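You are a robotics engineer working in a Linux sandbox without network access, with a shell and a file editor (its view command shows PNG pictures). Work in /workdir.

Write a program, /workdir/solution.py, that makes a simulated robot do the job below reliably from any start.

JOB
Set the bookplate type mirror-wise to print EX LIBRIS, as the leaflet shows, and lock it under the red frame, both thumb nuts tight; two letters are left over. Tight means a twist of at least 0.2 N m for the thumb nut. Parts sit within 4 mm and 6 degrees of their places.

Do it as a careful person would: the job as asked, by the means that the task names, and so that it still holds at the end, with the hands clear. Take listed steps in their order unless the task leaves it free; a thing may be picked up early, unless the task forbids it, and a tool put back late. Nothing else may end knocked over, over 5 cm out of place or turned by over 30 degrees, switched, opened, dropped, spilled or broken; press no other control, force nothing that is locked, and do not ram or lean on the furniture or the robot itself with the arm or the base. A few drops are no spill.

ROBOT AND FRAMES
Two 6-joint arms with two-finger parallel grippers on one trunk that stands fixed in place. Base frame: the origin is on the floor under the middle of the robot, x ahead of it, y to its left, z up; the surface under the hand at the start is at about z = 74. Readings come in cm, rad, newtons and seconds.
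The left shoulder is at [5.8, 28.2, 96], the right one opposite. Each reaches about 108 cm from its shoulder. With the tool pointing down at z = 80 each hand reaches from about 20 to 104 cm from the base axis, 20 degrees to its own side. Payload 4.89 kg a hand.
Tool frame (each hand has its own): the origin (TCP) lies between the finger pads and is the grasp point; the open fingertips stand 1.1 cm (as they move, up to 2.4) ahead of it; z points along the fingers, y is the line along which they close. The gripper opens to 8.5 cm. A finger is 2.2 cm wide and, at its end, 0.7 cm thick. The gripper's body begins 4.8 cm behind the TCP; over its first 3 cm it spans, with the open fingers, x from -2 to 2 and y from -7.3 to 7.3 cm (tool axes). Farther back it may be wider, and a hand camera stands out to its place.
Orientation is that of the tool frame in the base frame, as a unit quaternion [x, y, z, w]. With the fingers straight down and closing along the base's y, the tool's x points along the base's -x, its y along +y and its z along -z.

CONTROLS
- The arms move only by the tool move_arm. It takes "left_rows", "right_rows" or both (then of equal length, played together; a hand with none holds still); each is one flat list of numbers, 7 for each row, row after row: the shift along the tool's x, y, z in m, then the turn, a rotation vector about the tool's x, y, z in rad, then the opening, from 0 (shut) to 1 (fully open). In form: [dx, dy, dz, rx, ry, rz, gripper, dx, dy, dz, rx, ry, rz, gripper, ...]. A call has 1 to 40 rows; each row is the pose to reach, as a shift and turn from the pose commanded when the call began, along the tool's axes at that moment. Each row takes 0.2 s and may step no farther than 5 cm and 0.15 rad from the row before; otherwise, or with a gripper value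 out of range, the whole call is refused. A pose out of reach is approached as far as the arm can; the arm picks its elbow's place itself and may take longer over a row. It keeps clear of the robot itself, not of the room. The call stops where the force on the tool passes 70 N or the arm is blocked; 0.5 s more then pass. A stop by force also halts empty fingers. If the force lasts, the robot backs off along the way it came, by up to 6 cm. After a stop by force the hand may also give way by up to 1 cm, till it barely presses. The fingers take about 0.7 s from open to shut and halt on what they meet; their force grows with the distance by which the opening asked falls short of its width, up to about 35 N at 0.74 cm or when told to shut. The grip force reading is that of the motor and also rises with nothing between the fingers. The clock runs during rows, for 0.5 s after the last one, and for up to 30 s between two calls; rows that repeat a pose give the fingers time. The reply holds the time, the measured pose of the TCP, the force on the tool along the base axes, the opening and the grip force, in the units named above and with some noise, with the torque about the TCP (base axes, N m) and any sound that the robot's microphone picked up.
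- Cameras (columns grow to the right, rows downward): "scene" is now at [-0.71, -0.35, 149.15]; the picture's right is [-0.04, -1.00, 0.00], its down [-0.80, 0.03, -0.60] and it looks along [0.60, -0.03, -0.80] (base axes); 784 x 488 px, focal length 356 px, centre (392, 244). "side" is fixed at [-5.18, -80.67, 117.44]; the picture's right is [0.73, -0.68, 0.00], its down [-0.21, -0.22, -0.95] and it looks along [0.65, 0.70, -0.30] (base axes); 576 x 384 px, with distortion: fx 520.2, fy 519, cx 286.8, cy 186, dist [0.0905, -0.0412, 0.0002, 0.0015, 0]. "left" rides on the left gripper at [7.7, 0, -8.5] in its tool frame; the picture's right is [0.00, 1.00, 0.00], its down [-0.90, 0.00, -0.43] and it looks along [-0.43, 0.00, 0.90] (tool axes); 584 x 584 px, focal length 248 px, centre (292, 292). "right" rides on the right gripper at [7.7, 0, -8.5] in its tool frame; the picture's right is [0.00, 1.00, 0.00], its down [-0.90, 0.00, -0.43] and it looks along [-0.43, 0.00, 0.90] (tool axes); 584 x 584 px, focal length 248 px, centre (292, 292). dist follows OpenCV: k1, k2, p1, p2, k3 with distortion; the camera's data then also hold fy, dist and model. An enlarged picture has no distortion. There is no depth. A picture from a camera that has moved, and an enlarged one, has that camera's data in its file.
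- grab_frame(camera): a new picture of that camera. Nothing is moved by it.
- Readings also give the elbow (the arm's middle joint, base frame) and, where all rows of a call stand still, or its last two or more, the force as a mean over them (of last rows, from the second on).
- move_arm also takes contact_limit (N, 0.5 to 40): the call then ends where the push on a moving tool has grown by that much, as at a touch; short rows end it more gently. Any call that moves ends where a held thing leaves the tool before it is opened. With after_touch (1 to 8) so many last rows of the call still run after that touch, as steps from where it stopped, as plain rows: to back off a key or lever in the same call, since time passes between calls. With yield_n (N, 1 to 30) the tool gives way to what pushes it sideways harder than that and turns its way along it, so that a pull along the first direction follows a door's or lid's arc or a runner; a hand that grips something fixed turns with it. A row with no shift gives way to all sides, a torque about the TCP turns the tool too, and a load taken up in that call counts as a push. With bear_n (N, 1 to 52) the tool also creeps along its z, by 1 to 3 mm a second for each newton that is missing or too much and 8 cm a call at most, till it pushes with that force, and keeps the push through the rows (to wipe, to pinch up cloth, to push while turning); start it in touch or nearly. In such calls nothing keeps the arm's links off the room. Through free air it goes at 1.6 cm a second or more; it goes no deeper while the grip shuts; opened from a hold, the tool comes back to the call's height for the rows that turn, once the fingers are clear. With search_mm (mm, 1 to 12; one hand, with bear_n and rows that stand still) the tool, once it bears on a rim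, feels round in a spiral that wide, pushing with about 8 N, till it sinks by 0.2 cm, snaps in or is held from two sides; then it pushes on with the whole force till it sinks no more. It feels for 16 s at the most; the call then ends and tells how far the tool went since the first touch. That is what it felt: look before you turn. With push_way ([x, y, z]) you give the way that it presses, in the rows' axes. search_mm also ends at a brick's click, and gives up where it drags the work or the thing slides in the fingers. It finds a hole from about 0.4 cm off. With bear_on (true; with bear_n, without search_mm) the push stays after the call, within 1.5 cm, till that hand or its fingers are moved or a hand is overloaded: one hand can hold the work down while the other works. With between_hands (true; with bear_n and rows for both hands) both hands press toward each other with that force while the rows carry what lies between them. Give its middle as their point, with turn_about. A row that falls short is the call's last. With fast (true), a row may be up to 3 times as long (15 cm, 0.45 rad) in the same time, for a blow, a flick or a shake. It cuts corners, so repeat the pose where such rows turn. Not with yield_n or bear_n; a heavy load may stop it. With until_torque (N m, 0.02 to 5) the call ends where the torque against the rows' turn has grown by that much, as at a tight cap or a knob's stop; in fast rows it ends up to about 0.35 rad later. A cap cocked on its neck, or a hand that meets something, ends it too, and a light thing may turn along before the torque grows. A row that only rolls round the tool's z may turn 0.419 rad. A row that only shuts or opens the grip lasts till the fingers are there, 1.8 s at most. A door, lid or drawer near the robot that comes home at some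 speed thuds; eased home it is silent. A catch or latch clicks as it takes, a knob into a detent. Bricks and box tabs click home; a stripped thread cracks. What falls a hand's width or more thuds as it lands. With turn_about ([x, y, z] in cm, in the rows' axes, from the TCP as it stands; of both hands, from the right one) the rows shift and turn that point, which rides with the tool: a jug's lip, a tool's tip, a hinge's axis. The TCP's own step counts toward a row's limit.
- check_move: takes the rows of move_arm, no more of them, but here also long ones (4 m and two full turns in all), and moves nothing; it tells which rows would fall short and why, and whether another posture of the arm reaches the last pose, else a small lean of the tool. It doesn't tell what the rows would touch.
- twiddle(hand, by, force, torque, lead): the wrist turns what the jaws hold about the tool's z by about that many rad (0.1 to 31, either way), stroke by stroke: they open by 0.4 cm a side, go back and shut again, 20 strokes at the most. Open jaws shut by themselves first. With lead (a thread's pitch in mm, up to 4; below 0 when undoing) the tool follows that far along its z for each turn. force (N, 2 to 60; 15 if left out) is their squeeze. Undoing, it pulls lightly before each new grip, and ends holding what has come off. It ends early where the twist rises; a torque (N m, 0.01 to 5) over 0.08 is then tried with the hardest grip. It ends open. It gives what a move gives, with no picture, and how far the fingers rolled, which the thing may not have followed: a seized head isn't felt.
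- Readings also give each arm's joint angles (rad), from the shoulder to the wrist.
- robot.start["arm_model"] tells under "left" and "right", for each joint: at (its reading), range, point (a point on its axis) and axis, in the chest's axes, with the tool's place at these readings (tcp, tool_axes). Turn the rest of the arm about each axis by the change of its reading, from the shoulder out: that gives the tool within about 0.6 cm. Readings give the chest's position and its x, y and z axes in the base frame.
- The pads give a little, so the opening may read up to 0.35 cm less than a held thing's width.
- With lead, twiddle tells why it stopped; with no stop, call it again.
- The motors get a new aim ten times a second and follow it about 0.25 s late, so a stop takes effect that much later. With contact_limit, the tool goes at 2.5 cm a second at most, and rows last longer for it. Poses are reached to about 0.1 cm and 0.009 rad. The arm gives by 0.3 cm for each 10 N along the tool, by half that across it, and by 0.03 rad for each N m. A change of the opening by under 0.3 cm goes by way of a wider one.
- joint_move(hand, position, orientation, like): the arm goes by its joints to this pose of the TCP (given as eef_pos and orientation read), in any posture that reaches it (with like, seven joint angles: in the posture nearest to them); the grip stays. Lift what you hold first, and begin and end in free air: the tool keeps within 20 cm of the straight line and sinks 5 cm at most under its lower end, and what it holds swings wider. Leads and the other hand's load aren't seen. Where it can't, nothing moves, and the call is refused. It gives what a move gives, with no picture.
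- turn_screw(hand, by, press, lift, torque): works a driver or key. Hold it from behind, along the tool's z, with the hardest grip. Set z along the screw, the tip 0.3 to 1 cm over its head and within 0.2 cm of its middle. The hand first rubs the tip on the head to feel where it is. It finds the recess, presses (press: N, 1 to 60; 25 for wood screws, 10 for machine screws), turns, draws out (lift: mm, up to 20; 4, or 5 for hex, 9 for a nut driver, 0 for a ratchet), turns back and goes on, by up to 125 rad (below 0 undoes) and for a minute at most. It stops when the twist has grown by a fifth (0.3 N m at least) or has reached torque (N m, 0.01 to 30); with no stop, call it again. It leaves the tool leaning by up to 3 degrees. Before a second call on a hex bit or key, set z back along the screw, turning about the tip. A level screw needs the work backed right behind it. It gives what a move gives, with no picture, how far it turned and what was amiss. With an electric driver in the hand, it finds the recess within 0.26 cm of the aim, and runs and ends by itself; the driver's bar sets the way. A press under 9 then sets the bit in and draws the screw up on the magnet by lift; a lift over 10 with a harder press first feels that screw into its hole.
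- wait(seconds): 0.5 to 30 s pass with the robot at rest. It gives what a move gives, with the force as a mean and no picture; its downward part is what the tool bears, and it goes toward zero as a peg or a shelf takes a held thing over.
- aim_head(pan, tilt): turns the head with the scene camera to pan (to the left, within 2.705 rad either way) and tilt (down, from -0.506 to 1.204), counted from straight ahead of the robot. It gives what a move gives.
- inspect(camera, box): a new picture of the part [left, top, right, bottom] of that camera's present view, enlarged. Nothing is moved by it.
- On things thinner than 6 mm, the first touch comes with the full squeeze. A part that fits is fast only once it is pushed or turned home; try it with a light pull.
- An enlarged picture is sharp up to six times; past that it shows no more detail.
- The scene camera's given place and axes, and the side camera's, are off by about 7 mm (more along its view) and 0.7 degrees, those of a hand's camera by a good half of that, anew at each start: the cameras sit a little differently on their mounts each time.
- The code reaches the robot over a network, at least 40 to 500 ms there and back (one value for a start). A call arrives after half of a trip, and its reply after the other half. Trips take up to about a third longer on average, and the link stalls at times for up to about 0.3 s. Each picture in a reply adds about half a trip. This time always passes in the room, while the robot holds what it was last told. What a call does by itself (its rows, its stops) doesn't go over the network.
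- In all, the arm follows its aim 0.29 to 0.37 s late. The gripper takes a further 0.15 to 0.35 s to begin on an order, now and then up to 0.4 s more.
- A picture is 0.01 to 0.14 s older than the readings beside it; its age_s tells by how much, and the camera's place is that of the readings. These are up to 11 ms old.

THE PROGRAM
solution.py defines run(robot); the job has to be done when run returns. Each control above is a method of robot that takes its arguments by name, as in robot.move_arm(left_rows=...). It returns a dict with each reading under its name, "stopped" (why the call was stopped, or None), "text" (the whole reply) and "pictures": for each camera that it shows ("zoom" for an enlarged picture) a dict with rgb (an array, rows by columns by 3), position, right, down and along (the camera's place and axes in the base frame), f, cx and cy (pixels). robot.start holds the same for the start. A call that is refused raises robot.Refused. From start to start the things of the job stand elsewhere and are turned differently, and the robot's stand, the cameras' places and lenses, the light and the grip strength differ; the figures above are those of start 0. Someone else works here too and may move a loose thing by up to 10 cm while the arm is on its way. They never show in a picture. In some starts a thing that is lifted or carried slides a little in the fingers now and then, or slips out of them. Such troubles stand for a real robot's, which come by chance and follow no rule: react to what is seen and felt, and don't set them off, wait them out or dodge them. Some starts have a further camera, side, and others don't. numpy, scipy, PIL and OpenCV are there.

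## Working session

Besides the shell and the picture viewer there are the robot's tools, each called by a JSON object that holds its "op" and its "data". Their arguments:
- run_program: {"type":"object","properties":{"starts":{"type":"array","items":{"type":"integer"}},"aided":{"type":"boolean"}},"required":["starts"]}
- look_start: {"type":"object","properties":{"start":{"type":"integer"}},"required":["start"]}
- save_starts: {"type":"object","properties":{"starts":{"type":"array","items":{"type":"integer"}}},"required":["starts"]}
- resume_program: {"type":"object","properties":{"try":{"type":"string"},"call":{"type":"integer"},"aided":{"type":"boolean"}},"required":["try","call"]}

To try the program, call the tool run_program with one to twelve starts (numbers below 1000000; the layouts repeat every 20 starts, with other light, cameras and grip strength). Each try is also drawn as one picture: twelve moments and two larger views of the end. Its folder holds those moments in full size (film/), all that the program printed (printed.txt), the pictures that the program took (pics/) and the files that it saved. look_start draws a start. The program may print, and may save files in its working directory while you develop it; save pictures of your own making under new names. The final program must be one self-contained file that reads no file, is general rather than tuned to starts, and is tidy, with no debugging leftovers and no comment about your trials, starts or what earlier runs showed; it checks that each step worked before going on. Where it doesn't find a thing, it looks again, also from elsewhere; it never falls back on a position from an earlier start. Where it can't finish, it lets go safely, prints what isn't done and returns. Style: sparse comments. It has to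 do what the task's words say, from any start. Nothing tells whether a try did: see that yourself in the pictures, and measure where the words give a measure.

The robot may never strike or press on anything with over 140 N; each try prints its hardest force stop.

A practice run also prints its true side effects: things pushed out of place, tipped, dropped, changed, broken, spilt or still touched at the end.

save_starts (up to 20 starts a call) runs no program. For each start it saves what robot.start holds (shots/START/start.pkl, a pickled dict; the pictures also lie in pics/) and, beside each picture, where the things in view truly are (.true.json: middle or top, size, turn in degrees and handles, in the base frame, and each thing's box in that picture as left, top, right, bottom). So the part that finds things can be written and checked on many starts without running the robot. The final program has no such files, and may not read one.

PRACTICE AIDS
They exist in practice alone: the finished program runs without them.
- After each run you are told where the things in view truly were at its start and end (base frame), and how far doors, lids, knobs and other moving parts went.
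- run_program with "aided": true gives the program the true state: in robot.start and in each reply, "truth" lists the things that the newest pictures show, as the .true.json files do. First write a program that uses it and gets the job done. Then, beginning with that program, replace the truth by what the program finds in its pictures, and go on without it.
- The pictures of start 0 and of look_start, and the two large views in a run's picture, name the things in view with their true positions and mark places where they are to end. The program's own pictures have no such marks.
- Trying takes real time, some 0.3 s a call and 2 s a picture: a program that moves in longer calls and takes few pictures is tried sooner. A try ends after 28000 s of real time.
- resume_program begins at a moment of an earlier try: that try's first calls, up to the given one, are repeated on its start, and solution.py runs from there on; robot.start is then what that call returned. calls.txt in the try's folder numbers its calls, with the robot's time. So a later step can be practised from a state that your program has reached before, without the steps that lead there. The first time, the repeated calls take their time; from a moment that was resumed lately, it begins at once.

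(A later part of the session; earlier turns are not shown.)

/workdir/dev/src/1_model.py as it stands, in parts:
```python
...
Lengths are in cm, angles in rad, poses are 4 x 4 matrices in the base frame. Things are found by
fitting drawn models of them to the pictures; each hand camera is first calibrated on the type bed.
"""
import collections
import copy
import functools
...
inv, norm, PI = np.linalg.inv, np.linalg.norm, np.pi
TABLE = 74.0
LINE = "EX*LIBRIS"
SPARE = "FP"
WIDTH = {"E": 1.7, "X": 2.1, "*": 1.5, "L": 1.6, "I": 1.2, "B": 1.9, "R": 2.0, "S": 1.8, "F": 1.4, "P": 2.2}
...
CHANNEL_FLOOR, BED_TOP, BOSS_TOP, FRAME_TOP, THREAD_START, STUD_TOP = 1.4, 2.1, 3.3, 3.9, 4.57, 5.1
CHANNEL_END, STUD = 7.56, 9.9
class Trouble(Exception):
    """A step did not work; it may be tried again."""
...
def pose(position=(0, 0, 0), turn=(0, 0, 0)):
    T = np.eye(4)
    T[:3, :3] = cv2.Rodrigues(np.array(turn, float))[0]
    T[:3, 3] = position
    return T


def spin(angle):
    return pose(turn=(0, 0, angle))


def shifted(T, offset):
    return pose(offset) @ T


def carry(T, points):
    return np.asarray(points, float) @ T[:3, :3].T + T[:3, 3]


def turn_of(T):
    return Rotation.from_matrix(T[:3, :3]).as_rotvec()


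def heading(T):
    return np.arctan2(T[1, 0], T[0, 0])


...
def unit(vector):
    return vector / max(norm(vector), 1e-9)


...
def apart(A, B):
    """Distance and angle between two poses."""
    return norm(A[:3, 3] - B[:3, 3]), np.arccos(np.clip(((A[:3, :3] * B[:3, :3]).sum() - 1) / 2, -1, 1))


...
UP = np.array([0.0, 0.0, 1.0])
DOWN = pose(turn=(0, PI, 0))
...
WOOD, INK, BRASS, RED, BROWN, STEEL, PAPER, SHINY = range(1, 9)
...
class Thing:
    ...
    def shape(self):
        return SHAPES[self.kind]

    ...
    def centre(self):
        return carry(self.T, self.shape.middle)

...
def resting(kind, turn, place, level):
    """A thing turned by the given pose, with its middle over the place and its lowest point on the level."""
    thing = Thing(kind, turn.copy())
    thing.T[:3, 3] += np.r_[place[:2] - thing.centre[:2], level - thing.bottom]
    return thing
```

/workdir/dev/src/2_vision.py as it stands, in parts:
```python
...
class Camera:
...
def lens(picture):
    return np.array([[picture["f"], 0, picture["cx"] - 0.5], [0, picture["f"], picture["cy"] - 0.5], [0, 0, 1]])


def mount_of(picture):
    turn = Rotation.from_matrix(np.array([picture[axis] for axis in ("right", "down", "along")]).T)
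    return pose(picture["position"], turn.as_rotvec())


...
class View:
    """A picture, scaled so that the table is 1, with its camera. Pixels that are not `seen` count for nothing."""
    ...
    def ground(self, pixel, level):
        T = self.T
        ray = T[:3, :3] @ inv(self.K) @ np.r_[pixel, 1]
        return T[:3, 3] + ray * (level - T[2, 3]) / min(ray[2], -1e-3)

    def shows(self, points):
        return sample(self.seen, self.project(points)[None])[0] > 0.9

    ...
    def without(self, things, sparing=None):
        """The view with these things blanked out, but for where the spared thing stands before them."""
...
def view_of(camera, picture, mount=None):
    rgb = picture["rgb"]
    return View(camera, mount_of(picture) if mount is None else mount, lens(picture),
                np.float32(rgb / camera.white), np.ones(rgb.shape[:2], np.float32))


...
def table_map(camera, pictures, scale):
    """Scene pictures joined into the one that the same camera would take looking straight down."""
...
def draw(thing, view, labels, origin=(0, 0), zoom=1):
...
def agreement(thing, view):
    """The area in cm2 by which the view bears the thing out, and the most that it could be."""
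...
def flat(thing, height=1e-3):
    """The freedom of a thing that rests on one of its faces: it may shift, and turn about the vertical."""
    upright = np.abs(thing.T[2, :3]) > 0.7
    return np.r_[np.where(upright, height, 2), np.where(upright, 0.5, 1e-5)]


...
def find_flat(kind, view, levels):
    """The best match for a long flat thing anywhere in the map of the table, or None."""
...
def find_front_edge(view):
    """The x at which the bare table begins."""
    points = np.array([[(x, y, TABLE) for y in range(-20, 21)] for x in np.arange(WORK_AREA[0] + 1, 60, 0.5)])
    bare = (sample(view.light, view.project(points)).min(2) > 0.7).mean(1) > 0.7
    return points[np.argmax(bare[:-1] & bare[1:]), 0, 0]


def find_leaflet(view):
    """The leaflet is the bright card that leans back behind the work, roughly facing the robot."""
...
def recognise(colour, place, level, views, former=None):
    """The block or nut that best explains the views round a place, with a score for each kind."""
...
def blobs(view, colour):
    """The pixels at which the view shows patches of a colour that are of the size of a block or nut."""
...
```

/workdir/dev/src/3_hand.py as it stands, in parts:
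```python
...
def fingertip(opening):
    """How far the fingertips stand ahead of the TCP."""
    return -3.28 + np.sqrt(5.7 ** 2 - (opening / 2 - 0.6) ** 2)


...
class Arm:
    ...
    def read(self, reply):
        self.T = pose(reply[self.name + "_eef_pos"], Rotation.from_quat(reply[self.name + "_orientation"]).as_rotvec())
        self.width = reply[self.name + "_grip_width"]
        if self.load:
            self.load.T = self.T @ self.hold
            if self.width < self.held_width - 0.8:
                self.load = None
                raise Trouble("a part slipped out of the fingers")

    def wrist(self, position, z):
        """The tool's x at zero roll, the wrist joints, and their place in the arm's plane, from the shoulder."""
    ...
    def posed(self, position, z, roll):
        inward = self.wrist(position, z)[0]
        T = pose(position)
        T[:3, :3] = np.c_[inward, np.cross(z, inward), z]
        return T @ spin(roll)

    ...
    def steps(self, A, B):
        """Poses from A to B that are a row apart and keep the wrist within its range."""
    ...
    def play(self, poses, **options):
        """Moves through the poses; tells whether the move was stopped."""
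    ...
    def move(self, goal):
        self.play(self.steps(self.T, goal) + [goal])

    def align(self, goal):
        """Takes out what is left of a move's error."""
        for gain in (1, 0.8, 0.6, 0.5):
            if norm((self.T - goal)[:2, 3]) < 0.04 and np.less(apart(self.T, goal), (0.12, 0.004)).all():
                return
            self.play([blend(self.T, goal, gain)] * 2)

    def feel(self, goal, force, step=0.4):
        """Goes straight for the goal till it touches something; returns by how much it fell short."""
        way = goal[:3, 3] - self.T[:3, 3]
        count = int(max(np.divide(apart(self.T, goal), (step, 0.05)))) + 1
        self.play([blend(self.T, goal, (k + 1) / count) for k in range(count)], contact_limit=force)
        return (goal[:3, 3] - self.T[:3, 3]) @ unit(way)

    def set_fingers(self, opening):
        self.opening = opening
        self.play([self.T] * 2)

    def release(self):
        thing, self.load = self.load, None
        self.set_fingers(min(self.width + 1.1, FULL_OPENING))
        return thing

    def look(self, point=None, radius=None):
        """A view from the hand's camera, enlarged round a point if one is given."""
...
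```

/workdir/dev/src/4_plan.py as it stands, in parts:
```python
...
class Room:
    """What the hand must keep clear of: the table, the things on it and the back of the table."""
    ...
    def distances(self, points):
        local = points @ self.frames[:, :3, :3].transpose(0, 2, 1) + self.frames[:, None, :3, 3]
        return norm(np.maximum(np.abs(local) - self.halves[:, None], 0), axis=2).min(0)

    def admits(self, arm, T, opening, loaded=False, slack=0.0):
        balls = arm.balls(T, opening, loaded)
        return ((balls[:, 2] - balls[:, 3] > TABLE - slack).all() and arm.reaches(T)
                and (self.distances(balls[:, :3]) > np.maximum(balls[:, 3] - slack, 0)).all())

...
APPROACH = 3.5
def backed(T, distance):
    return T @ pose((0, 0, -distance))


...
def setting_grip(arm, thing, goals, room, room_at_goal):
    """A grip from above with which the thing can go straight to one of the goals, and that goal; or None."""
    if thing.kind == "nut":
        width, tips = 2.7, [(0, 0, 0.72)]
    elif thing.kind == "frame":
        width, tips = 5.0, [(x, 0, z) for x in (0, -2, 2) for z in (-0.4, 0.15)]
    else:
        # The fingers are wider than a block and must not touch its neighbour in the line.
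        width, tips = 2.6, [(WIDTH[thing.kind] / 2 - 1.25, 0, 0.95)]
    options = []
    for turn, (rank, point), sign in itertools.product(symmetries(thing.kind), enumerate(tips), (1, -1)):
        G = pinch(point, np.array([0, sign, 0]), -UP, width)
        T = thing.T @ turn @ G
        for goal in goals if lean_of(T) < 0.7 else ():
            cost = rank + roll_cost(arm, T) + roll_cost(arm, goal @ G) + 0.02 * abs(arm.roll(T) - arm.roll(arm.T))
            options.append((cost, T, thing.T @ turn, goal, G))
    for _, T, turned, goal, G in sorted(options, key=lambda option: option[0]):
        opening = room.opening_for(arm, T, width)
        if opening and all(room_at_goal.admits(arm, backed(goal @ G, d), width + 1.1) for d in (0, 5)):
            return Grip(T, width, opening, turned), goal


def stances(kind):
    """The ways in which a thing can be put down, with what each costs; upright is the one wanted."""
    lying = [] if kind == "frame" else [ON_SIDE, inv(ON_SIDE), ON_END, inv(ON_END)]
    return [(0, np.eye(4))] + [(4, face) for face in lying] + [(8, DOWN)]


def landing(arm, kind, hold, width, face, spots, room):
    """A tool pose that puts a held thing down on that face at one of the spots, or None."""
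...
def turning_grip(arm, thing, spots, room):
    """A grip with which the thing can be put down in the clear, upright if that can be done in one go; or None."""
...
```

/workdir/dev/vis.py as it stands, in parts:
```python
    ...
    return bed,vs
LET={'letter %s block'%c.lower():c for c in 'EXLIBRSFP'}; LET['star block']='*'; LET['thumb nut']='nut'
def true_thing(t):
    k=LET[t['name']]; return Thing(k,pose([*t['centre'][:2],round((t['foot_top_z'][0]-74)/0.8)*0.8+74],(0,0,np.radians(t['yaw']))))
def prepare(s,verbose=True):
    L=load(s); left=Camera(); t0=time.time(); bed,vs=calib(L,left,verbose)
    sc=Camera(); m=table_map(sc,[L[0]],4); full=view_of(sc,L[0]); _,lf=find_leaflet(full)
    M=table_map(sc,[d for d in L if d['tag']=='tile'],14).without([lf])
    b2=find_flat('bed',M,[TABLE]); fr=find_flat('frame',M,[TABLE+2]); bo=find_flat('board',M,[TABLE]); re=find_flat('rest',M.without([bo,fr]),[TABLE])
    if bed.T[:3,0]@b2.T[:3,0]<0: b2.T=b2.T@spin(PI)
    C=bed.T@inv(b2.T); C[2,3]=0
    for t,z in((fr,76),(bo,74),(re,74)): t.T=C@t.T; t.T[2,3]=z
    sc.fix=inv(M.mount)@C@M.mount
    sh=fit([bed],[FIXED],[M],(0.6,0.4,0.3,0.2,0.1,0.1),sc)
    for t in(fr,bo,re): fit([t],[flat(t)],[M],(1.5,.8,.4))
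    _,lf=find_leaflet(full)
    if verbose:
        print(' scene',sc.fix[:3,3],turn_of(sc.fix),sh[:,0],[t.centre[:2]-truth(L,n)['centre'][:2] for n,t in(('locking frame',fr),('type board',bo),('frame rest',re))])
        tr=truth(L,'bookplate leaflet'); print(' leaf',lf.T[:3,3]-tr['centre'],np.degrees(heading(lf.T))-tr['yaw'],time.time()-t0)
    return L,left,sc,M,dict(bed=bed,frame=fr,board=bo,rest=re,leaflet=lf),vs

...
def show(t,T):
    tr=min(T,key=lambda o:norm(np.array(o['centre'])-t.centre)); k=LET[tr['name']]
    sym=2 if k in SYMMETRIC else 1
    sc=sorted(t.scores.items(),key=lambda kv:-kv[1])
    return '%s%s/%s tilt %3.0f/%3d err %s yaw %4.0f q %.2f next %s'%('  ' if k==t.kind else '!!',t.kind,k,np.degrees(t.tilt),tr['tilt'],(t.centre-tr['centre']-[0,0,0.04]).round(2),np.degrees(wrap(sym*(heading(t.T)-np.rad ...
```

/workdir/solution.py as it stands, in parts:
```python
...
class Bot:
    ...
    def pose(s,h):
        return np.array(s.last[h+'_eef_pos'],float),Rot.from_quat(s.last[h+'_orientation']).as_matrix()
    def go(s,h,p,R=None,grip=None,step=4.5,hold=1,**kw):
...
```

```bash
cd /workdir; sed -i 's|WIDTH\[thing.kind\] / 2 - 1.25, 0, 0.95|WIDTH[thing.kind] / 2 - 1.32, 0, 0.95|' dev/src/4_plan.py; cat > dev/src/5_job.py <<'E'
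# ---------------------------------------------------------------- the job

CRUISE = TABLE + 6.6
NUT_TORQUE = 0.3


def require(thing, name):
    if thing is None:
        raise Trouble(f"{name} was not found")
    return thing


def still_there(thing, view):
    trial = Thing(thing.kind, thing.T)
    fit([trial], [flat(trial, 0.02)], [view], (0.7, 0.4, 0.25))
    return judged(trial, [view]).quality > 0.65


class Workshop:
    """What is known of the things on the table, and how the hands find and move them."""

    def __init__(self, robot):
        self.robot, self.arms, self.scene = robot, [Arm(robot, "left"), Arm(robot, "right")], Camera()
        self.bed = self.frame = self.leaflet = self.board = self.rest = None
        self.front, self.back = WORK_AREA[:2]
        self.loose, self.set_count, self.frame_laid, self.nut_heights = [], 0, False, {}

    def on_bed(self, kind, x, z):
        return Thing(kind, self.bed.T @ pose((x, 0, z)))

    def slot(self, k):
        """Mirror-wise: the line runs from the right-hand end of the channel to the left."""
        x = CHANNEL_END - sum(WIDTH[letter] for letter in LINE[:k]) - WIDTH[LINE[k]] / 2
        return self.on_bed(LINE[k], x, CHANNEL_FLOOR)

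    def parts(self, but=None):
        frame = self.on_bed("frame", 0, BOSS_TOP) if self.frame_laid else self.frame
        nuts = [self.on_bed("nut", x, z) for x, z in self.nut_heights.items()]
        parts = [*self.loose, *map(self.slot, range(self.set_count)), frame, *nuts]
        return [part for part in parts if part and part is not but]

    def room(self, but=None):
        return Room(list(filter(None, [self.bed, self.leaflet, self.board, self.rest])) + self.parts(but), self.back)

    def level_at(self, point):
        """The height of what a thing there would stand on."""
        if np.less(np.abs(carry(inv(self.bed.T), point)[:2]), (CHANNEL_END, 1.0)).all() and not self.frame_laid:
            return TABLE + CHANNEL_FLOOR
        slabs = [(thing.T @ thing.shape.boxes[0][0], thing.shape.boxes[0][1])
                 for thing in (self.board, self.rest, self.bed, self.frame) if thing]
        return max([TABLE] + [T[2, 3] + half[2] for T, half in slabs if (np.abs(carry(inv(T), point)) < half)[:2].all()])

    # ---- moving about

    def travel(self, arm, goal, opening=None):
        """Up, across and down, with a detour towards the robot if something is in the way."""
        room, opening = self.room(arm.load), arm.width if arm.load else opening or arm.width

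        def raised(T, height):
            balls = arm.balls(T, opening, loaded=True)
            return shifted(T, UP * max(height - (balls[:, 2] - balls[:, 3]).min(), 0))

        for detour, height in itertools.product((0, 8, 16, 26), CRUISE + np.array([0, 2.5, 7])):
            first, last = raised(arm.T, height), raised(goal, height)
            corners = [first, shifted(first, (-detour, 0, 0)), shifted(last, (-detour, 0, 0)), last]
            way = [raised(T, height) for A, B in zip(corners, corners[1:]) for T in arm.steps(A, B)]
            if all(room.admits(arm, T, opening, loaded=True, slack=0.3) for T in way[1:]):
                if not arm.load and abs(opening - arm.width) > 0.2:
                    arm.play(arm.steps(arm.T, first))
                    arm.opening = opening
                way = [first, first, *way, last, goal]
                poses = [T for A, B in zip([arm.T] + way, way) for T in arm.steps(A, B)]
                if arm.play(poses + [goal]) or np.greater(apart(arm.T, goal), (0.6, 0.05)).any():
                    raise Trouble(f"the {arm.name} arm did not get to its place")
                return
        raise Trouble(f"there is no free way for the {arm.name} arm")

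    def park(self, arm):
        if apart(arm.T, arm.home)[0] > 2:
            self.travel(arm, arm.home)

    def take_turn(self, arm):
        for other in self.arms:
            if other is not arm:
                self.park(other)
        if not arm.camera.calibrated:
            self.calibrate(arm)
        return arm

    def arm_for(self, point):
        """The arm that best reaches both the point and the bed; the left one for the type, where it can."""
        def stretch(arm, place):
            return np.hypot(*arm.wrist(np.r_[place[:2], CRUISE + 4], -UP)[2])

        arms = self.arms[::-1] if self.set_count == len(LINE) else self.arms
        return self.take_turn(arms[0] if stretch(arms[0], point) < 79 else min(arms, key=lambda a: stretch(a, point)))

    def viewpoint(self, arm, point, roll, height=11):
        """A free pose, rolled about so, from which the hand's camera looks steeply down on the point."""
        room, above = self.room(arm.load), np.r_[point[:2], TABLE + height]
        options = itertools.product(np.arange(-2.5, 2.6, 0.25), (3, 7, 11, 15, 20))
        for turn, offset in sorted(options, key=lambda option: abs(option[0] - roll) + 0.1 * option[1]):
            T = arm.posed(above, -UP, turn) @ pose((offset - EYE[0], 0, 0))
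            if room.admits(arm, T, 6):
                return T
        raise Trouble("there is no free place to look from")

    # ---- looking

    def calibrate(self, arm):
        """Finds how the hand's camera sits on its mount, and the bed's exact place, from several views of the bed."""
        room, views = self.room(), []
        for yaw, tilt, distance, aside in ((0, 0.3, 24, 11), (0, 0.3, 24, -11), (1.3, 0.1, 24, 0), (0, -0.3, 26, 0),
                                           (-1.3, 0.1, 24, 0), (0, 0, 19, 0)):
            sight = pose(-EYE - distance * EYE_AXES[2])
            options = [shifted(spin(yaw * ease) @ pose(turn=(0, tilt - lean, 0)) @ DOWN @ sight,
                               self.bed.centre + (-back, aside, 0))
                       for back in (0, 5, 10) for lean in (0, 0.25) for ease in (1, 0.6)]
            for T in itertools.islice((T for T in options if room.admits(arm, T, 6)), 1):
                self.travel(arm, T, 5)
                views.append(arm.look().without(self.parts()))
        bed, arm.camera.fix = Thing("bed", self.bed.T), np.eye(4)
        fit([bed], [flat(bed)], views, (3, 2))
        shares = fit([bed], [flat(bed)], views, (1.8, 1.4, 1, 0.6, 0.3, 0.15, 0.1), arm.camera)
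        if (shares > 0.6).sum() < 4:
            raise Trouble(f"the {arm.name} camera could not be calibrated on the bed")
        self.bed, arm.camera.calibrated = bed, True

    def scene_views(self):
        """The scene camera's plain view, and a map of the table from enlarged pictures."""
        for arm in self.arms:
            self.park(arm)
        whole = self.robot.grab_frame(camera="scene")["pictures"]["scene"]
        to_pixels, tiles = lens(whole) @ inv(mount_of(whole))[:3], []
        for xs, ys in itertools.product(((23, 61), (57, 100)), ((-62, -15), (-19, 26), (22, 70))):
            u = np.array(list(itertools.product(xs, ys, (TABLE, TABLE + 4), [1]))) @ to_pixels.T
            u = np.clip(u[:, :2] / u[:, 2:], 0, whole["rgb"].shape[1::-1]).astype(int)
            tiles.append(self.robot.inspect(camera="scene", box=u.min(0).tolist() + u.max(0).tolist())["pictures"]["zoom"])
        table = table_map(self.scene, tiles, 14)
        return view_of(self.scene, whole), table

    def survey(self):
        """Finds everything with the scene camera."""
        whole, view = self.scene_views()
        self.leaflet = require(find_leaflet(whole), "the leaflet")
        view = view.without([self.leaflet])
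        if not (self.scene.calibrated and still_there(self.bed, view.without(self.parts()))):
            bed = require(find_flat("bed", view, [TABLE]), "the type bed")
            line = [inv(self.bed.T) @ self.slot(k).T for k in range(self.set_count)]
            self.bed = Thing("bed", max((bed.T, bed.T @ spin(PI)), key=lambda T: sum(
                agreement(Thing("face " + letter, T @ slot), view)[0] for letter, slot in zip(LINE, line))))
        if not self.scene.calibrated:
            rough = self.bed.T
            self.calibrate(self.arms[0])
            self.scene.fix = inv(view.mount) @ self.bed.T @ inv(rough) @ view.T @ inv(view.turn)
            fit([self.bed], [FIXED], [view], (0.6, 0.4, 0.3, 0.2, 0.1, 0.1), self.scene)
            self.scene.calibrated, self.leaflet = True, find_leaflet(whole) or self.leaflet
        self.front, self.back = find_front_edge(view), self.leaflet.T[0, 3] + 14.5
        if not (self.frame_laid or self.frame and still_there(self.frame, view)):
            self.frame = find_flat("frame", view, TABLE + np.array([0, 0.8, 2, BOSS_TOP, STUD_TOP]))
        bare = view.without(self.parts())
        if not (self.board and still_there(self.board, bare)):
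            self.board = find_flat("board", bare, [TABLE])
        if not (self.rest and still_there(self.rest, bare)):
            self.rest = find_flat("rest", bare.without([self.board] if self.board else []), [TABLE])
            if self.rest and self.frame and carry(inv(self.rest.T), self.frame.centre)[1] < 0:
                self.rest.T = self.rest.T @ spin(PI)
        self.loose = [thing for thing in self.loose
                      if still_there(thing, view.cut(thing.centre, 4.5, 14).without(self.parts(thing), thing))]
        self.discover(view)

    def discover(self, view):
        """Adds the blocks and nuts that the view shows and that are not yet known."""
        for colour, middle in ((WOOD, 1.4), (BRASS, 0.8)):
            for pixel in blobs(view.without(self.parts() + [self.leaflet]), colour):
                level = self.level_at(view.ground(pixel, TABLE + middle + 0.8))
                place = view.ground(pixel, level + middle)
                if self.front < place[0] < self.back - 1.5:
                    thing = recognise(colour, place, level, [view.cut(place, 5, 24).without(self.parts())])
                    if thing.quality > 0.45 and all(norm(thing.centre - part.centre) > 1.2 for part in self.loose):
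                        self.loose.append(thing)

    def search(self, name):
        """Looks over the table with the hands for a thing that the scene camera does not show."""
        known, had_frame = len(self.loose), self.frame
        for y, x in itertools.product((40, 15, -10, -35), (self.back - 20, self.front + 18)):
            arm = self.take_turn(self.arms[y < 0])
            self.travel(arm, self.viewpoint(arm, np.array([x, y]), 1.5 * arm.side, height=20), FULL_OPENING)
            view = arm.look()
            self.frame = self.frame or find_flat("frame", view, TABLE + np.array([0, 0.8, 2]))
            self.discover(view)
            if len(self.loose) > known or self.frame is not had_frame:
                return
        raise Trouble(f"{name} was not found")

    def examine(self, arm, thing, views):
        """Takes one more view of a thing and corrects what is known of it and of what lies near; returns the quality."""
        view = arm.look(thing.centre, thing.shape.radius + 5)
        views.append(view.without(self.parts(thing), thing))
        if thing.kind == "frame":
            fit([thing], [FREE * (1, 1, 1, 0.2, 0.2, 1)], views, (2, 1.5, 1, 0.6, 0.3, 0.15))
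        else:
            found = recognise(thing.shape.colours[0], thing.centre, self.level_at(thing.centre), views, thing)
            thing.kind, thing.T, thing.scores = found.kind, found.T, found.scores
            view = view.cut(thing.centre, 8, 20)
            for other in filter(None, [*self.loose, self.board, self.rest]):
                if other is not thing and norm(other.centre - thing.centre) < other.shape.radius + 5:
                    fit([other], [0.1 * flat(other)], [view.without(self.parts(other), other)], (0.6, 0.4, 0.2))
        return min(judged(thing, [view.cut(thing.centre, thing.shape.radius + 1.5, 24)]).quality for view in views)

    def visit(self, thing, goals):
        """Goes to look closely at a thing; returns the arm and its views."""
        arm, views = self.arm_for(thing.centre), []
        plan = self.straight_plan(arm, thing, goals)
        roll, height = arm.roll(plan[0].tool) if plan else 0, 16 if thing.kind == "frame" else 11
        for turn in (roll, roll - np.copysign(1.5, roll)):
            self.travel(arm, self.viewpoint(arm, thing.centre, turn, height))
            quality = self.examine(arm, thing, views)
            if not 0.3 < quality < 0.78:
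                break
        if quality < 0.6:
            self.forget(thing)
        return arm, views

    def forget(self, thing):
        self.loose = [other for other in self.loose if other is not thing]
        raise Trouble("a part is not where it was")

    # ---- handling

    def clear_spots(self, arm, thing):
        """Places on the bare table, near the thing and the bed, where there is room to put it down."""
        room = self.room(thing)
        spots = np.array([(x, y, TABLE + 0.5) for x in np.arange(max(self.front + 10, 38), self.back - 20, 2.5)
                          for y in np.arange(-35, 36, 2.5)])
        space = room.distances(spots) - thing.shape.radius
        cost = (norm(spots - thing.centre, axis=1) + norm(spots - self.bed.centre, axis=1)
                + 8 * np.maximum(10 - space, 0) + 2 * np.maximum(-arm.side * spots[:, 1], 0) + 1000 * (space < 3))
        return [spots[k] for k in np.argsort(cost)[:40:5] if space[k] > 3]

    def straight_plan(self, arm, thing, goals):
        return setting_grip(arm, thing, goals, self.room(thing), Room([self.leaflet], self.back))

    def pick(self, arm, thing, goals, views):
        """Takes hold of a thing. If it cannot go straight to a goal it is put down handier, and None is returned."""
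        for second_look in (True, False):
            grip, goal = self.straight_plan(arm, thing, goals) or (
                turning_grip(arm, thing, self.clear_spots(arm, thing), self.room(thing)), None)
            above = backed(require(grip, "a way to grip a part").tool, APPROACH)
            if np.greater(apart(arm.T, above), (0.4, 0.15)).any() or abs(arm.width - grip.opening) > 0.3:
                self.travel(arm, above, grip.opening)
            kind = thing.kind
            if second_look and self.examine(arm, thing, views) < 0.6:
                self.forget(thing)
            goals = goals if thing.kind == kind else []
        if arm.feel(grip.tool, 6) > 0.3:
            raise Trouble("the fingers met something on their way down")
        arm.align(grip.tool)
        arm.set_fingers(0)
        if not -0.5 < arm.width - grip.width < 0.35:
            arm.release()
            raise Trouble("a grip missed")
        arm.load, arm.hold, arm.held_width = thing, inv(grip.tool) @ grip.thing, arm.width
        if goal is None:
            self.put_aside(arm)
        return goal

    def regard_load(self, arm):
        """Measures how the held thing sits in the fingers, between which it may slide and turn."""
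        load = arm.load
        view = arm.look(load.centre, load.shape.radius + 1).cut(load.centre, 1.5 * load.shape.radius, 36)
        view = view.without(self.parts(load), load)
        closing = np.abs(arm.hold[1, :3]) > 0.7
        freedom = np.r_[np.where(closing, 0.05, 0.5), np.where(closing, 0.3, 0.006)]
        fit([load], [freedom], [view], (0.9, 0.6, 0.4, 0.25, 0.15, 0.1))
        if judged(load, [view]).quality < 0.6:
            raise Trouble("the part in the fingers cannot be made out")
        arm.hold = inv(arm.T) @ load.T

    def put_aside(self, arm):
        """Puts the held thing down on the bare table, upright if the hand can turn it so."""
        thing, room = arm.load, self.room(arm.load)
        spots = self.clear_spots(arm, thing)
        for measure in (True, False):
            options = (landing(arm, thing.kind, arm.hold, arm.width, face, spots, room) for _, face in stances(thing.kind))
            goal = require(next((T for T in options if T is not None), None), "room to put a part down")
            if apart(arm.T, goal)[0] > 3.5 or apart(arm.T, goal)[1] > 0.3:
                self.travel(arm, shifted(goal, 2.5 * UP))
            if measure:
                with contextlib.suppress(Trouble):
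                    self.regard_load(arm)
        if arm.feel(shifted(goal, 0.5 * UP), 4) < 0.2:
            arm.feel(shifted(goal, -0.2 * UP), 3, step=0.1)
        arm.release()
        arm.move(backed(arm.T, APPROACH))


class Job(Workshop):
    """The steps of the leaflet."""

    def __init__(self, robot):
        super().__init__(robot)
        self.tight, self.surveyed = set(), False

    def check_bed(self, arm):
        """Follows the bed, and checks the letters that the hand's camera sees well."""
        view = arm.look()
        bed, bare = Thing("bed", self.bed.T), view.without(self.parts())
        fit([bed], [0.2 * flat(bed)], [bare], (0.8, 0.4, 0.2, 0.12))
        if judged(bed, [bare]).quality < 0.5:
            raise Trouble("the bed is not where it was")
        self.bed = bed
        lettering = view.without([arm.load] if arm.load else [])
        for k in range(self.set_count):
            slot = self.slot(k)
            face = Thing("face " + slot.kind, slot.T)
            if lettering.shows(carry(face.T, face.shape.corners)).all() and unit(view.T[:3, 3] - face.centre)[2] > 0.7:
                part = lettering.cut(face.centre, 2.2, 24)
                fit([face], [flat(face)], [part], (0.45, 0.3, 0.15))
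                if judged(face, [part]).quality < 0.45 or np.greater(apart(face.T, slot.T), (0.28, 0.08)).any():
                    self.unset(k)
        return view

    def unset(self, first):
        """Takes the blocks from this one on for loose again."""
        if not self.frame_laid:
            for block in map(self.slot, range(first + 1, self.set_count)):
                block.scores = {letter: -2.0 * (letter != block.kind) for letter in WIDTH}
                self.loose.append(block)
        self.set_count = first
        raise Trouble(f"letter {first + 1} of the line is not in its place")

    def bring(self, arm, place, aside=0.0):
        """Carries the load over its place, given in the bed's frame; returns the tool pose that puts it there."""
        above = shifted(self.bed.T @ place, UP * (CRUISE - TABLE - place[2, 3]))
        aside *= -np.sign(self.bed.T[0, 1])
        self.travel(arm, shifted(above, aside * self.bed.T[:3, 1]) @ inv(arm.hold))
        self.regard_load(arm)
        self.check_bed(arm)
        seat = self.bed.T @ place @ inv(arm.hold)
        if not self.room(arm.load).admits(arm, seat, arm.width, slack=0.1):
            raise Trouble("a part has slid too far in the fingers")
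        return seat

    def block_for(self, letter):
        """The block that has this letter when each block is given a different one of those that are left."""
        blocks, letters = [thing for thing in self.loose if thing.kind != "nut"], LINE[self.set_count:] + SPARE
        table = np.reshape([block.scores[x] + block.quality for block in blocks for x in letters], (-1, len(letters)))
        chosen = [blocks[i] for i, j in zip(*linear_sum_assignment(table, maximize=True)) if letters[j] == letter]
        return min(chosen, key=lambda block: (block.kind != letter, block.tilt > 0.5, block.centre[1]), default=None)

    def strays(self):
        """Loose things that lie on the bed, from the free end of the channel on."""
        places = [(carry(inv(self.bed.T), thing.centre), thing) for thing in self.loose]
        return [thing for (x, y, _), thing in sorted(places, key=lambda p: p[0][0]) if abs(x) < 12 and abs(y) < 3.8]

    def clear_bed(self):
        thing = self.strays()[0]
        arm, views = self.visit(thing, [])
        if thing in self.strays():
            self.pick(arm, thing, [], views)

    def set_block(self):
        slot = self.slot(self.set_count)
        block = self.block_for(slot.kind)
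        if block:
            arm, views = self.visit(block, [slot.T])
            if self.block_for(slot.kind) is not block:
                return
        if not block or block.tilt < 0.6 and block.scores[slot.kind] < -0.5:
            return self.search(f"the block {slot.kind}")
        if self.pick(arm, block, [slot.T] if block.kind == slot.kind else [], views) is None:
            return
        if not any(self.insert(arm, inv(self.bed.T) @ self.slot(self.set_count).T) for _ in range(3)):
            raise Trouble(f"the block {slot.kind} does not go into the channel")
        self.loose.remove(arm.release())
        self.set_count += 1
        self.travel(arm, shifted(arm.T, 6 * UP))
        self.check_bed(arm)

    def insert(self, arm, place):
        """Lowers the held block into the channel and slides it home; the last one is slid home first."""
        seat = self.bring(arm, place)
        along, depth = self.bed.T[:3, 0], BED_TOP - CHANNEL_FLOOR + 0.25
        mouth = shifted(seat, depth * UP - 0.45 * along)
        arm.move(shifted(mouth, 3 * UP))
        if arm.feel(mouth, 6) > 0.3:
            return False
        arm.align(mouth)

        def slide_home(force):
            return arm.feel(shifted(arm.T, along * (0.3 + along @ (seat - arm.T)[:3, 3])), force, step=0.05) < 0.5

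        if self.set_count == len(LINE) - 1 and not (slide_home(5) or slide_home(8)):
            return False
        if arm.feel(shifted(arm.T, UP * (0.03 + (seat - arm.T)[2, 3])), 14, step=0.12) > 0.3:
            return False
        return self.set_count == len(LINE) - 1 or slide_home(4) or slide_home(8)

    def lower_onto_stud(self, arm, place, aside=0.0):
        seat = self.bring(arm, place, aside)
        mouth = shifted(seat, UP * (STUD_TOP + 0.3 - place[2, 3]))
        arm.move(shifted(mouth, UP))
        if arm.feel(mouth, 6) > 0.3:
            return False
        arm.align(mouth)
        if arm.feel(shifted(seat, -0.2 * UP), 8, step=0.15) > 0.42:
            arm.play([arm.T] * 2, bear_n=8, search_mm=3)
            arm.feel(shifted(arm.T, UP * ((seat - arm.T)[2, 3] - 0.2)), 8, step=0.15)
        return (arm.T - seat)[2, 3] < 0.25

    def lay_frame(self):
        if not self.frame:
            return self.search("the frame")
        goals = [self.on_bed("frame", 0, BOSS_TOP).T]
        arm, views = self.visit(self.frame, goals)
        if self.pick(arm, self.frame, goals, views) is None:
            return
        if not any(self.lower_onto_stud(arm, pose((0, 0, BOSS_TOP)), aside=5) for _ in range(3)):
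            raise Trouble("the frame does not go onto the studs")
        arm.release()
        self.travel(arm, shifted(arm.T, 8 * UP))
        self.check_frame(self.check_bed(arm))
        self.frame_laid = True

    def check_frame(self, view):
        seat, frame = self.on_bed("frame", 0, BOSS_TOP), self.on_bed("frame", 0, BOSS_TOP)
        view = view.without([part for part in self.parts() if part.kind != "frame"])
        fit([frame], [FREE], [view], (0.8, 0.4, 0.2, 0.12))
        if judged(frame, [view]).quality < 0.6 or np.greater(apart(frame.T, seat.T), (0.35, 0.035)).any():
            raise Trouble("the frame does not sit on its bosses")

    def start_nut(self):
        x = next(x for x in (STUD, -STUD) if x not in self.nut_heights)
        nuts = [thing for thing in self.loose if thing.kind == "nut"]
        if not nuts:
            return self.search("a thumb nut")
        nut = min(nuts, key=lambda nut: norm(nut.centre - self.bed.centre))
        goals = [self.on_bed("nut", x, THREAD_START).T @ spin(a) for a in np.arange(0, 2 * PI, PI / 6)]
        arm, views = self.visit(nut, goals)
        goal = self.pick(arm, nut, goals, views)
        if goal is None:
            return
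        place = pose((x, 0, THREAD_START), (0, 0, heading(inv(self.bed.T) @ goal)))
        if not any(self.lower_onto_stud(arm, place) for _ in range(3)):
            raise Trouble("a thumb nut does not go onto its stud")
        self.loose.remove(arm.release())
        self.nut_heights[x] = THREAD_START

    def tighten_nut(self):
        x = next(x for x in self.nut_heights if x not in self.tight)
        nut = self.on_bed("nut", x, self.nut_heights[x])
        arm = self.arm_for(nut.centre)
        position = nut.T[:3, 3] + UP * (0.72 + fingertip(2.7))
        if norm(arm.T[:3, 3] - position) > 1:
            self.travel(arm, arm.posed(position + APPROACH * UP, -UP, 0), 3.8)
            if arm.feel(arm.posed(position, -UP, 0), 6) > 0.3:
                raise Trouble("the fingers met something at a thumb nut")
        arm.align(arm.posed(position, -UP, arm.roll(arm.T)))
        for _ in range(6):
            reply = self.robot.twiddle(hand=arm.name, by=31, torque=NUT_TORQUE, lead=1)
            arm.read(reply)
            arm.opening = arm.width
            if reply["stopped"]:
                break
        self.nut_heights[x] = FRAME_TOP
        self.travel(arm, shifted(arm.T, 5 * UP))
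        view = self.check_bed(arm)
        nut = self.on_bed("nut", x, FRAME_TOP)
        part = view.cut(nut.centre, 3.5, 24)
        fit([nut], [np.r_[0.03, 0.03, 1, FIXED[3:]]], [part], (0.8, 0.5, 0.3, 0.15))
        self.nut_heights[x] = nut.bottom - TABLE
        if judged(nut, [part]).quality < 0.45:
            del self.nut_heights[x]
            raise Trouble("a thumb nut is not on its stud")
        if "torque" not in (reply["stopped"] or "") or self.nut_heights[x] > FRAME_TOP + 0.25:
            raise Trouble("a thumb nut is not down and tight")
        self.check_frame(view)
        self.tight.add(x)

    def step(self):
        holding = [arm for arm in self.arms if arm.load]
        if holding:
            self.put_aside(holding[0])
        elif not self.surveyed:
            self.survey()
            self.surveyed = True
        elif self.strays() and not self.frame_laid:
            self.clear_bed()
        elif self.set_count < len(LINE):
            self.set_block()
        elif not self.frame_laid:
            self.lay_frame()
        elif len(self.tight) < len(self.nut_heights):
            self.tighten_nut()
        else:
            self.start_nut()

    def left_to_do(self):
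        items = ((self.set_count < len(LINE), f"letters {LINE[self.set_count:]} are not set"),
                 (not self.frame_laid, "the frame is not on"),
                 (len(self.tight) < 2, f"{2 - len(self.tight)} thumb nut(s) not tight"))
        return [text for open_item, text in items if open_item]

    def withdraw(self):
        for arm in self.arms:
            with contextlib.suppress(Trouble, self.robot.Refused):
                if arm.load:
                    self.put_aside(arm)
            with contextlib.suppress(Trouble, self.robot.Refused):
                if arm.load:
                    arm.feel(shifted(arm.T, UP * (TABLE - arm.load.bottom)), 4)
                    arm.release()
            with contextlib.suppress(Trouble, self.robot.Refused):
                self.park(arm)


def run(robot):
    job, troubles = Job(robot), 0
    for _ in range(70):
        if not job.left_to_do() or troubles > 12 or job.frame_laid and job.set_count < len(LINE):
            break
        try:
            job.step()
        except (Trouble, robot.Refused) as trouble:
            print(f"Looking again: {trouble}")
            job.surveyed, troubles = False, troubles + 1
    job.withdraw()
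    print("Not done: " + "; ".join(job.left_to_do()) if job.left_to_do() else "The forme is set and locked.")
E
sed -i 's/^import copy/import contextlib\nimport copy/' dev/src/1_model.py
cat > dev/src/9_dev.py <<'E'


# ---- dev only
import pickle as _pickle, time as _time, traceback as _tb
np.set_printoptions(suppress=True, precision=2, linewidth=200)
_LOG = open("dev.txt", "w"); _REC = []; _ST = {"t": 0, "depth": 0, "job": None, "truth": None, "pic": 0}
def note(*a):
    _LOG.write("%4.0f %s%s\n" % (_ST["t"], " " * _ST["depth"], " ".join(str(x) for x in a))); _LOG.flush()
def _d(x):
    if isinstance(x, Thing): return "%s@%s tilt%.0f yaw%.1f q%.2f" % (x.kind, x.centre, np.degrees(x.tilt), np.degrees(heading(x.T)), x.quality)
    if isinstance(x, Arm): return x.name[0]
    if isinstance(x, np.ndarray) and x.shape == (4, 4): return "T%s" % x[:3, 3]
    if isinstance(x, (float, np.floating)): return "%.2f" % x
    if isinstance(x, (bool, np.bool_, int, str)): return str(x)
    return ""
class _Proxy:
    def __init__(s, r): s._r = r; s.start = r.start; s.Refused = r.Refused; s.n = 0
    def __getattr__(s, name):
        def call(**k):
            s.n += 1
            try: r = getattr(s._r, name)(**k)
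            except s.Refused as e: note("REFUSED", name, e); raise
            _ST["t"] = r.get("t", _ST["t"]); _ST["last"] = r; _ST["n"] = s.n
            if r.get("truth"): _ST["truth"] = r["truth"]
            rec = {x: r[x] for x in r if x not in ("pictures",)}
            rec["pictures"] = {c: {**p, "rgb": cv2.imencode(".png", p["rgb"])[1]} for c, p in (r.get("pictures") or {}).items()}
            _REC.append((name, k, rec))
            if name == "twiddle" or "search_mm" in k: note(name, r["stopped"], r.get("fingers rolled"), [r[h + "_eef_pos"] for h in ("right",)], r["right_joint angles"][-1], r["text"][-250:].replace("\n", "|") if "search_mm" in k else "")
            elif r.get("stopped") and "contact_limit" not in k: note("STOP", name, r["stopped"])
            return r
        return call
def _trace(cls, name, after=None, before=False):
    f = getattr(cls, name)
    def g(self, *a, **k):
        if before: note(">", name, "#%d" % _ST.get("n", 0), *[_d(x) for x in a])
        _ST["depth"] += 1
        try: r = f(self, *a, **k)
        except Trouble as e:
            if name == "step": note("TROUBLE", e)
            raise
        finally: _ST["depth"] -= 1
        if after: after(self, r, *a)
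        return r
    setattr(cls, name, g)
def _err(t):
    T = [x for x in _ST["truth"] or [] if any(w in x["name"] for w in (("bed",) if t.kind == "bed" else ("locking",) if t.kind == "frame" else ("block", "nut")))]
    if not T: return ""
    x = min(T, key=lambda x: norm(np.array(x["centre"]) - t.centre))
    return "| true %s err%s tilt%s yaw%s" % (x["name"].replace("letter ", "")[:6], t.centre - x["centre"], x["tilt"], x["yaw"])
_trace(Job, "step")
for _n in ("survey", "search", "set_block", "lay_frame", "start_nut", "tighten_nut", "clear_bed", "put_aside", "pick"): _trace(Job, _n, before=True)
_trace(Job, "survey", lambda s, r: note("found", " ".join("%s(%d,%d,%d|%.2f)" % (t.kind, *t.centre[:2], np.degrees(t.tilt), t.quality) for t in [s.bed, s.frame, s.board, s.rest, *s.loose] if t), "front", s.front, "back %.1f" % s.back))
_trace(Job, "calibrate", lambda s, r, arm: note("cal", arm.name, arm.camera.fix[:3, 3], turn_of(arm.camera.fix) * 57.3, _d(s.bed), _err(s.bed)))
_trace(Job, "examine", lambda s, r, arm, t, v: note("exam%d" % len(v), "#%d" % _ST["n"], "%.2f" % r, _d(t), _err(t)))
def _hold(s, r, arm):
    D = inv(_ST["hold"]) @ arm.hold; note("hold", "#%d" % _ST["n"], D[:3, 3], turn_of(D) * 57.3, "w", arm.width, "q%.2f" % arm.load.quality, _err(arm.load))
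_trace(Job, "regard_load", _hold)
_f = Job.regard_load
def _rl(s, arm): _ST["hold"] = arm.hold; return _f(s, arm)
Job.regard_load = _rl
_judged = judged
def judged(thing, views):
    r = _judged(thing, views); job = _ST["job"]
    if _ST.get("chk") is not None and thing.kind.startswith("face"):
        D = min((inv(job.slot(k).T) @ thing.T for k in range(job.set_count)), key=lambda D: norm(D[:3, 3]))
        _ST["chk"].append("%s%+.2f%+.2f%+.0f|%.2f" % (thing.kind[-1], D[0, 3], D[1, 3], heading(D) * 57.3, r.quality))
    elif _ST.get("chk") is not None:
        D = inv(job.bed.T) @ thing.T; _ST["chk"].append("%s%s%s|%.2f" % (thing.kind, D[:3, 3], turn_of(D) * 57.3, r.quality))
    return r
def _checked(name):
    f = getattr(Job, name)
    def g(s, *a):
        _ST["chk"] = []
        try: return f(s, *a)
        finally: note(name, "#%d" % _ST["n"], *_ST["chk"]); _ST["chk"] = None
    setattr(Job, name, g)
_checked("check_bed"); _checked("check_frame")
_trace(Job, "tighten_nut", lambda s, r: note("nuts", s.nut_heights))
_trace(Arm, "feel", lambda s, r, goal, force, *a: note("feel%d" % force, "short %.2f" % r, (s.T - goal)[:3, 3], "F", _ST["last"][s.name + "_force"], "stop" if _ST["last"]["stopped"] else ""))
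_trace(Arm, "align", lambda s, r, goal: note("align", (s.T - goal)[:3, 3], "%.2f" % (57.3 * apart(s.T, goal)[1])))
_init = Job.__init__
def _i(s, r): _init(s, r); _ST["job"] = s
Job.__init__ = _i
_run = run
def run(robot):
    t0 = _time.time()
    try: _run(_Proxy(robot))
    except Exception: note(_tb.format_exc()); print(_tb.format_exc()[-600:])
    finally:
        _pickle.dump(({k: v for k, v in robot.start.items()}, _REC), open("rec.pkl", "wb")); print("t", _ST["t"], "real", round(_time.time() - t0))
E
cat > dev/build.sh <<'E'
#!/bin/sh
cd /workdir
cat dev/src/[1-5]_*.py > dev/final.py
if [ "$1" = final ]; then cp dev/final.py solution.py; else cat dev/final.py dev/src/9_dev.py > solution.py; fi
python -m pyflakes dev/final.py 2>/dev/null; python -m py_compile solution.py; wc -l dev/final.py
E
chmod +x dev/build.sh; dev/build.sh
```

```text
1473 dev/final.py
```

```bash
cd /workdir; cat > dev/fake.py <<'E'
import sys,os,json,glob,pickle,time
os.makedirs('/tmp/fake/%s'%sys.argv[1],exist_ok=True); os.chdir('/tmp/fake/%s'%sys.argv[1])
exec(open('/workdir/dev/final.py').read()+open('/workdir/dev/src/9_dev.py').read())
LET={'letter %s block'%c.lower():c for c in 'EXLIBRSFP'}; LET['star block']='*'; LET['thumb nut']='nut'
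COL=np.array([(160,160,160),(150,122,88),(35,35,37),(200,160,50),(150,40,36),(95,68,50),(60,62,70),(200,200,200),(170,170,170)],np.uint8)
class Fake:
    class Refused(Exception): pass
    def __init__(s,seed):
        lay=seed%20; rng=s.rng=np.random.default_rng(seed); S=pickle.load(open(f'/workdir/shots/{lay}/start.pkl','rb')); T={}
        for f in sorted(glob.glob(f'/workdir/shots/{lay}/pics/*.true.json')):
            j=json.load(open(f))
            for t in (j if isinstance(j,list) else j['things']): T[(t['name'],tuple(np.round(t['centre'],0)))]=t
        s.scene=S['pictures']['scene']; c=Camera(); table_map(c,[s.scene],3); lf=find_leaflet(view_of(c,s.scene)); s.th=[lf]; s.small=[]
        for t in T.values():
            p=np.array(t['centre']); R=spin(np.radians(t['yaw']))
            if t['name'] in LET:
                if t['tilt']>60 or rng.random()<float(os.environ.get('LIE',0)) and p[2]<75.6 and LET[t['name']] not in 'FP':
                    R=spin(rng.uniform(0,7))@([ON_SIDE,inv(ON_SIDE),ON_END,inv(ON_END),DOWN][rng.integers(5)])
                    s.small.append(resting(LET[t['name']],R,p,TABLE))
                else: s.small.append(resting(LET[t['name']],R,p,round((t['foot_top_z'][0]-74)/.8)*.8+74))
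            elif t['name']=='type bed': s.bed=Thing('bed',shifted(R,[*p[:2],74]))
            elif t['name']=='type board': s.th.append(Thing('board',shifted(R,[*p[:2],74])))
            elif t['name']=='locking frame':
                if R[0,1]<0: R=R@spin(PI)
                s.frame=Thing('frame',shifted(R,[*p[:2],76])); s.th.append(Thing('rest',s.frame.T@pose((0,-3,-2))))
        s.th.append(s.bed); s.small.append(s.frame)
        have=''.join(t.kind for t in s.small if len(t.kind)==1)
        for l in WIDTH:
            if have.count(l)<(2 if l=='I' else 1): s.small.append(resting(l,spin(1),np.array([44,30+rng.uniform(0,9)]),TABLE))
        if sum(t.kind=='nut' for t in s.small)<2: s.small.append(resting('nut',spin(1),np.array([44,-25]),TABLE))
        s.T={h:pose(S[h+'_eef_pos'],(0,PI,0)) for h in('left','right')}; s.w={h:8.5 for h in s.T}; s.held={h:None for h in s.T}; s.t=0; s.start=s.reply()
    def reply(s,**k):
        r=dict(stopped=None,t=s.t,text='',pictures={}); r['right_joint angles']=[0]
        for h in s.T: r.update({h+'_eef_pos':s.T[h][:3,3].copy(),h+'_orientation':Rotation.from_matrix(s.T[h][:3,:3]).as_quat(),h+'_grip_width':s.w[h],h+'_force':[0,0,0]})
        r.update(k); return r
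    def move_arm(s,left_rows=None,right_rows=None,**k):
        h='left' if left_rows else 'right'; rows=np.reshape(left_rows or right_rows,(-1,7)); prev=np.zeros(7); s.t+=.2*len(rows)+.8
        for r in rows:
            if norm(r[:3]-prev[:3])>.05 or norm(r[3:6]-prev[3:6])>.15: raise s.Refused('step %s'%(r-prev))
            prev=r
        s.T[h]=s.T[h]@pose(r[:3]*100,r[3:6]); g=r[6]*8.5
        if s.held[h]:
            t,H=s.held[h]; t.T=s.T[h]@H
            if g>s.w[h]:
                s.held[h]=None; s.w[h]=g; q=carry(inv(s.bed.T),t.centre)
                if len(t.kind)==1 and abs(q[0])<8 and abs(q[1])<1: t.T=shifted(t.T,-.3*s.bed.T[:3,0])
                elif t.kind=='frame': t.T[2,3]=77.3
                elif t.bottom<75: t.T=resting(t.kind,t.T,t.centre,74).T
        elif g==0:
            tip=carry(s.T[h],(0,0,1.8)); t=min(s.small,key=lambda t:norm(t.centre-tip))
            s.w[h]=0
            if norm(t.centre-tip)<2.5: s.held[h]=(t,inv(s.T[h])@t.T); s.w[h]=np.ptp(carry(s.held[h][1],t.shape.corners)[:,1])
        else: s.w[h]=g
        return s.reply()
    def twiddle(s,hand,**k):
        t=min(s.small,key=lambda t:norm(t.centre-carry(s.T[hand],(0,0,2)))); t.T[2,3]=77.9; s.t+=160
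        room=Room([s.th[0]],200); a=Arm(s,hand)
        if not all(room.distances(b[:,:3]).__gt__(b[:,3]-.8).all() for b in (a.balls(s.T[hand]@spin(x),3.9) for x in np.arange(0,6.3,.3))): print('TWIDDLE NEAR LEAFLET')
        return s.reply(stopped='torque')
    def grab_frame(s,camera): return s.shot(camera,None)
    def inspect(s,camera,box): return s.shot(camera,box)
    def shot(s,cam,b):
        if cam=='scene': p=dict(s.scene); W,H=784,488
        else:
            A=EYE_AXES@s.T[cam][:3,:3].T; p=dict(position=carry(s.T[cam],EYE),right=A[0],down=A[1],along=A[2],f=248,cx=292,cy=292); W=H=584
        if b is not None:
            z=min(W/(b[2]-b[0]),H/(b[3]-b[1])); p.update(f=p['f']*z,cx=(p['cx']-b[0])*z,cy=(p['cy']-b[1])*z); W,H=int((b[2]-b[0])*z),int((b[3]-b[1])*z)
        v=View(Camera(),mount_of(p),lens(p),np.ones((4,4,3),np.float32),None); lab=np.zeros((H*2,W*2),np.uint8)
        for t in s.th+sorted(s.small,key=lambda t:-norm(t.centre-v.T[:3,3]) if t.kind!='frame' or t.bottom>77.6 else -1e3):
            if carry(inv(v.T)@t.T,t.shape.corners)[:,2].min()>.6 or t.kind=='bed': draw(t,v,lab,zoom=2)
        p['rgb']=cv2.resize(COL[lab],(W,H),interpolation=cv2.INTER_AREA)
        return s.reply(pictures={cam if b is None else 'zoom':p})
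print('seed',sys.argv[1]); run(Fake(int(sys.argv[1])))
E
export OMP_NUM_THREADS=1 OPENBLAS_NUM_THREADS=1; timeout 500 python dev/fake.py 0 2>&1 | tail -20 | cut -c1-200; head -30 /tmp/fake/0/dev.txt | cut -c1-260
```

```text
seed 0
Looking again: letter 1 of the line is not in its place
Looking again: letter 1 of the line is not in its place
Looking again: letter 1 of the line is not in its place
Looking again: letter 1 of the line is not in its place
Looking again: letter 1 of the line is not in its place
Looking again: letter 1 of the line is not in its place
Looking again: letter 1 of the line is not in its place
Looking again: letter 1 of the line is not in its place
Looking again: letter 1 of the line is not in its place
Looking again: letter 1 of the line is not in its place
Looking again: letter 1 of the line is not in its place
Looking again: letter 1 of the line is not in its place
Looking again: letter 1 of the line is not in its place
Not done: letters EX*LIBRIS are not set; the frame is not on; 2 thumb nut(s) not tight
t 798.8000000000009 real 205
   0   > survey #0
  36    cal left [ 0.   -0.11  0.32] [-0.02  0.01 -0.16] bed@[51.51 -9.8  76.41] tilt0 yaw2.1 q0.00 
  36  found bed(51,-9,0|0.00) frame(63,-40,0|0.90) board(61,16,0|0.82) rest(62,-41,0|0.78) P(64,21,0|0.96) B(71,22,0|0.95) X(46,27,0|0.94) S(61,6,0|0.95) R(66,0,0|0.95) *(51,15,0|0.95) L(51,4,0|0.95) F(57,19,0|0.95) E(72,18,0|0.92) I(67,-9,0|0.94) I(52,23,89|0
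  36  > set_block #23
  41   exam1 #25 0.94 E@[72.5  18.74 75.17] tilt0 yaw99.1 q0.94 
  41   > pick #25 l E@[72.5  18.74 75.17] tilt0 yaw99.1 q0.94  
  45    exam2 #28 0.94 E@[72.49 18.74 75.13] tilt0 yaw99.1 q0.95 
  48    feel6 short 0.00 [0. 0. 0.] F [0, 0, 0] 
  48    align [0. 0. 0.] 0.00
  54   hold #32 [ 0.01  0.01 -0.04] [-0.02  0.01 -0.  ] w 2.5551684275819904 q0.97 
  54   check_bed #33 bed[-0.   -0.01  0.  ][-0.   -0.   -0.02]|1.00
  58   feel6 short -0.00 [0. 0. 0.] F [0, 0, 0] 
  58   align [0. 0. 0.] 0.00
  60   feel14 short 0.00 [ 0. -0.  0.] F [0, 0, 0] 
  64   feel4 short 0.00 [0. 0. 0.] F [0, 0, 0] 
  68   check_bed #40 bed[ 0.01 -0.    0.  ][-0.   -0.    0.02]|0.99 E+0.41-0.00-0|0.67
  68  TROUBLE letter 1 of the line is not in its place
  68   > survey #40
  75  found bed(51,-9,0|0.99) frame(63,-40,0|0.90) board(61,16,0|0.82) rest(62,-41,0|0.78) P(64,21,0|0.96) B(72,22,0|0.95) X(46,27,0|0.94) S(61,6,0|0.95) R(66,0,0|0.95) *(51,15,0|0.95) L(51,4,0|0.95) F(57,19,0|0.95) I(67,-9,0|0.94) I(52,23,89|0.96) nut(58,-30,
  75  > clear_bed #49
  82   exam1 #52 0.94 E@[58.79 -9.59 76.66] tilt0 yaw2.2 q0.94 
  82   > pick #52 l E@[58.79 -9.59 76.66] tilt0 yaw2.2 q0.94  
  86    exam2 #55 0.92 E@[58.78 -9.57 76.7 ] tilt0 yaw1.8 q0.92 
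  89    feel6 short 0.00 [ 0. -0.  0.] F [0, 0, 0] 
  89    align [ 0. -0.  0.] 0.00
  90    > put_aside #57 l
  94     hold #59 [ 0.05  0.01 -0.1 ] [-0.05 -0.1   0.04] w 2.5639554523941888 q0.97 
  96     feel4 short 0.00 [0. 0. 0.] F [0, 0, 0] 
  98     feel3 short 0.00 [0. 0. 0.] F [0, 0, 0] 
 101  > set_block #63
```

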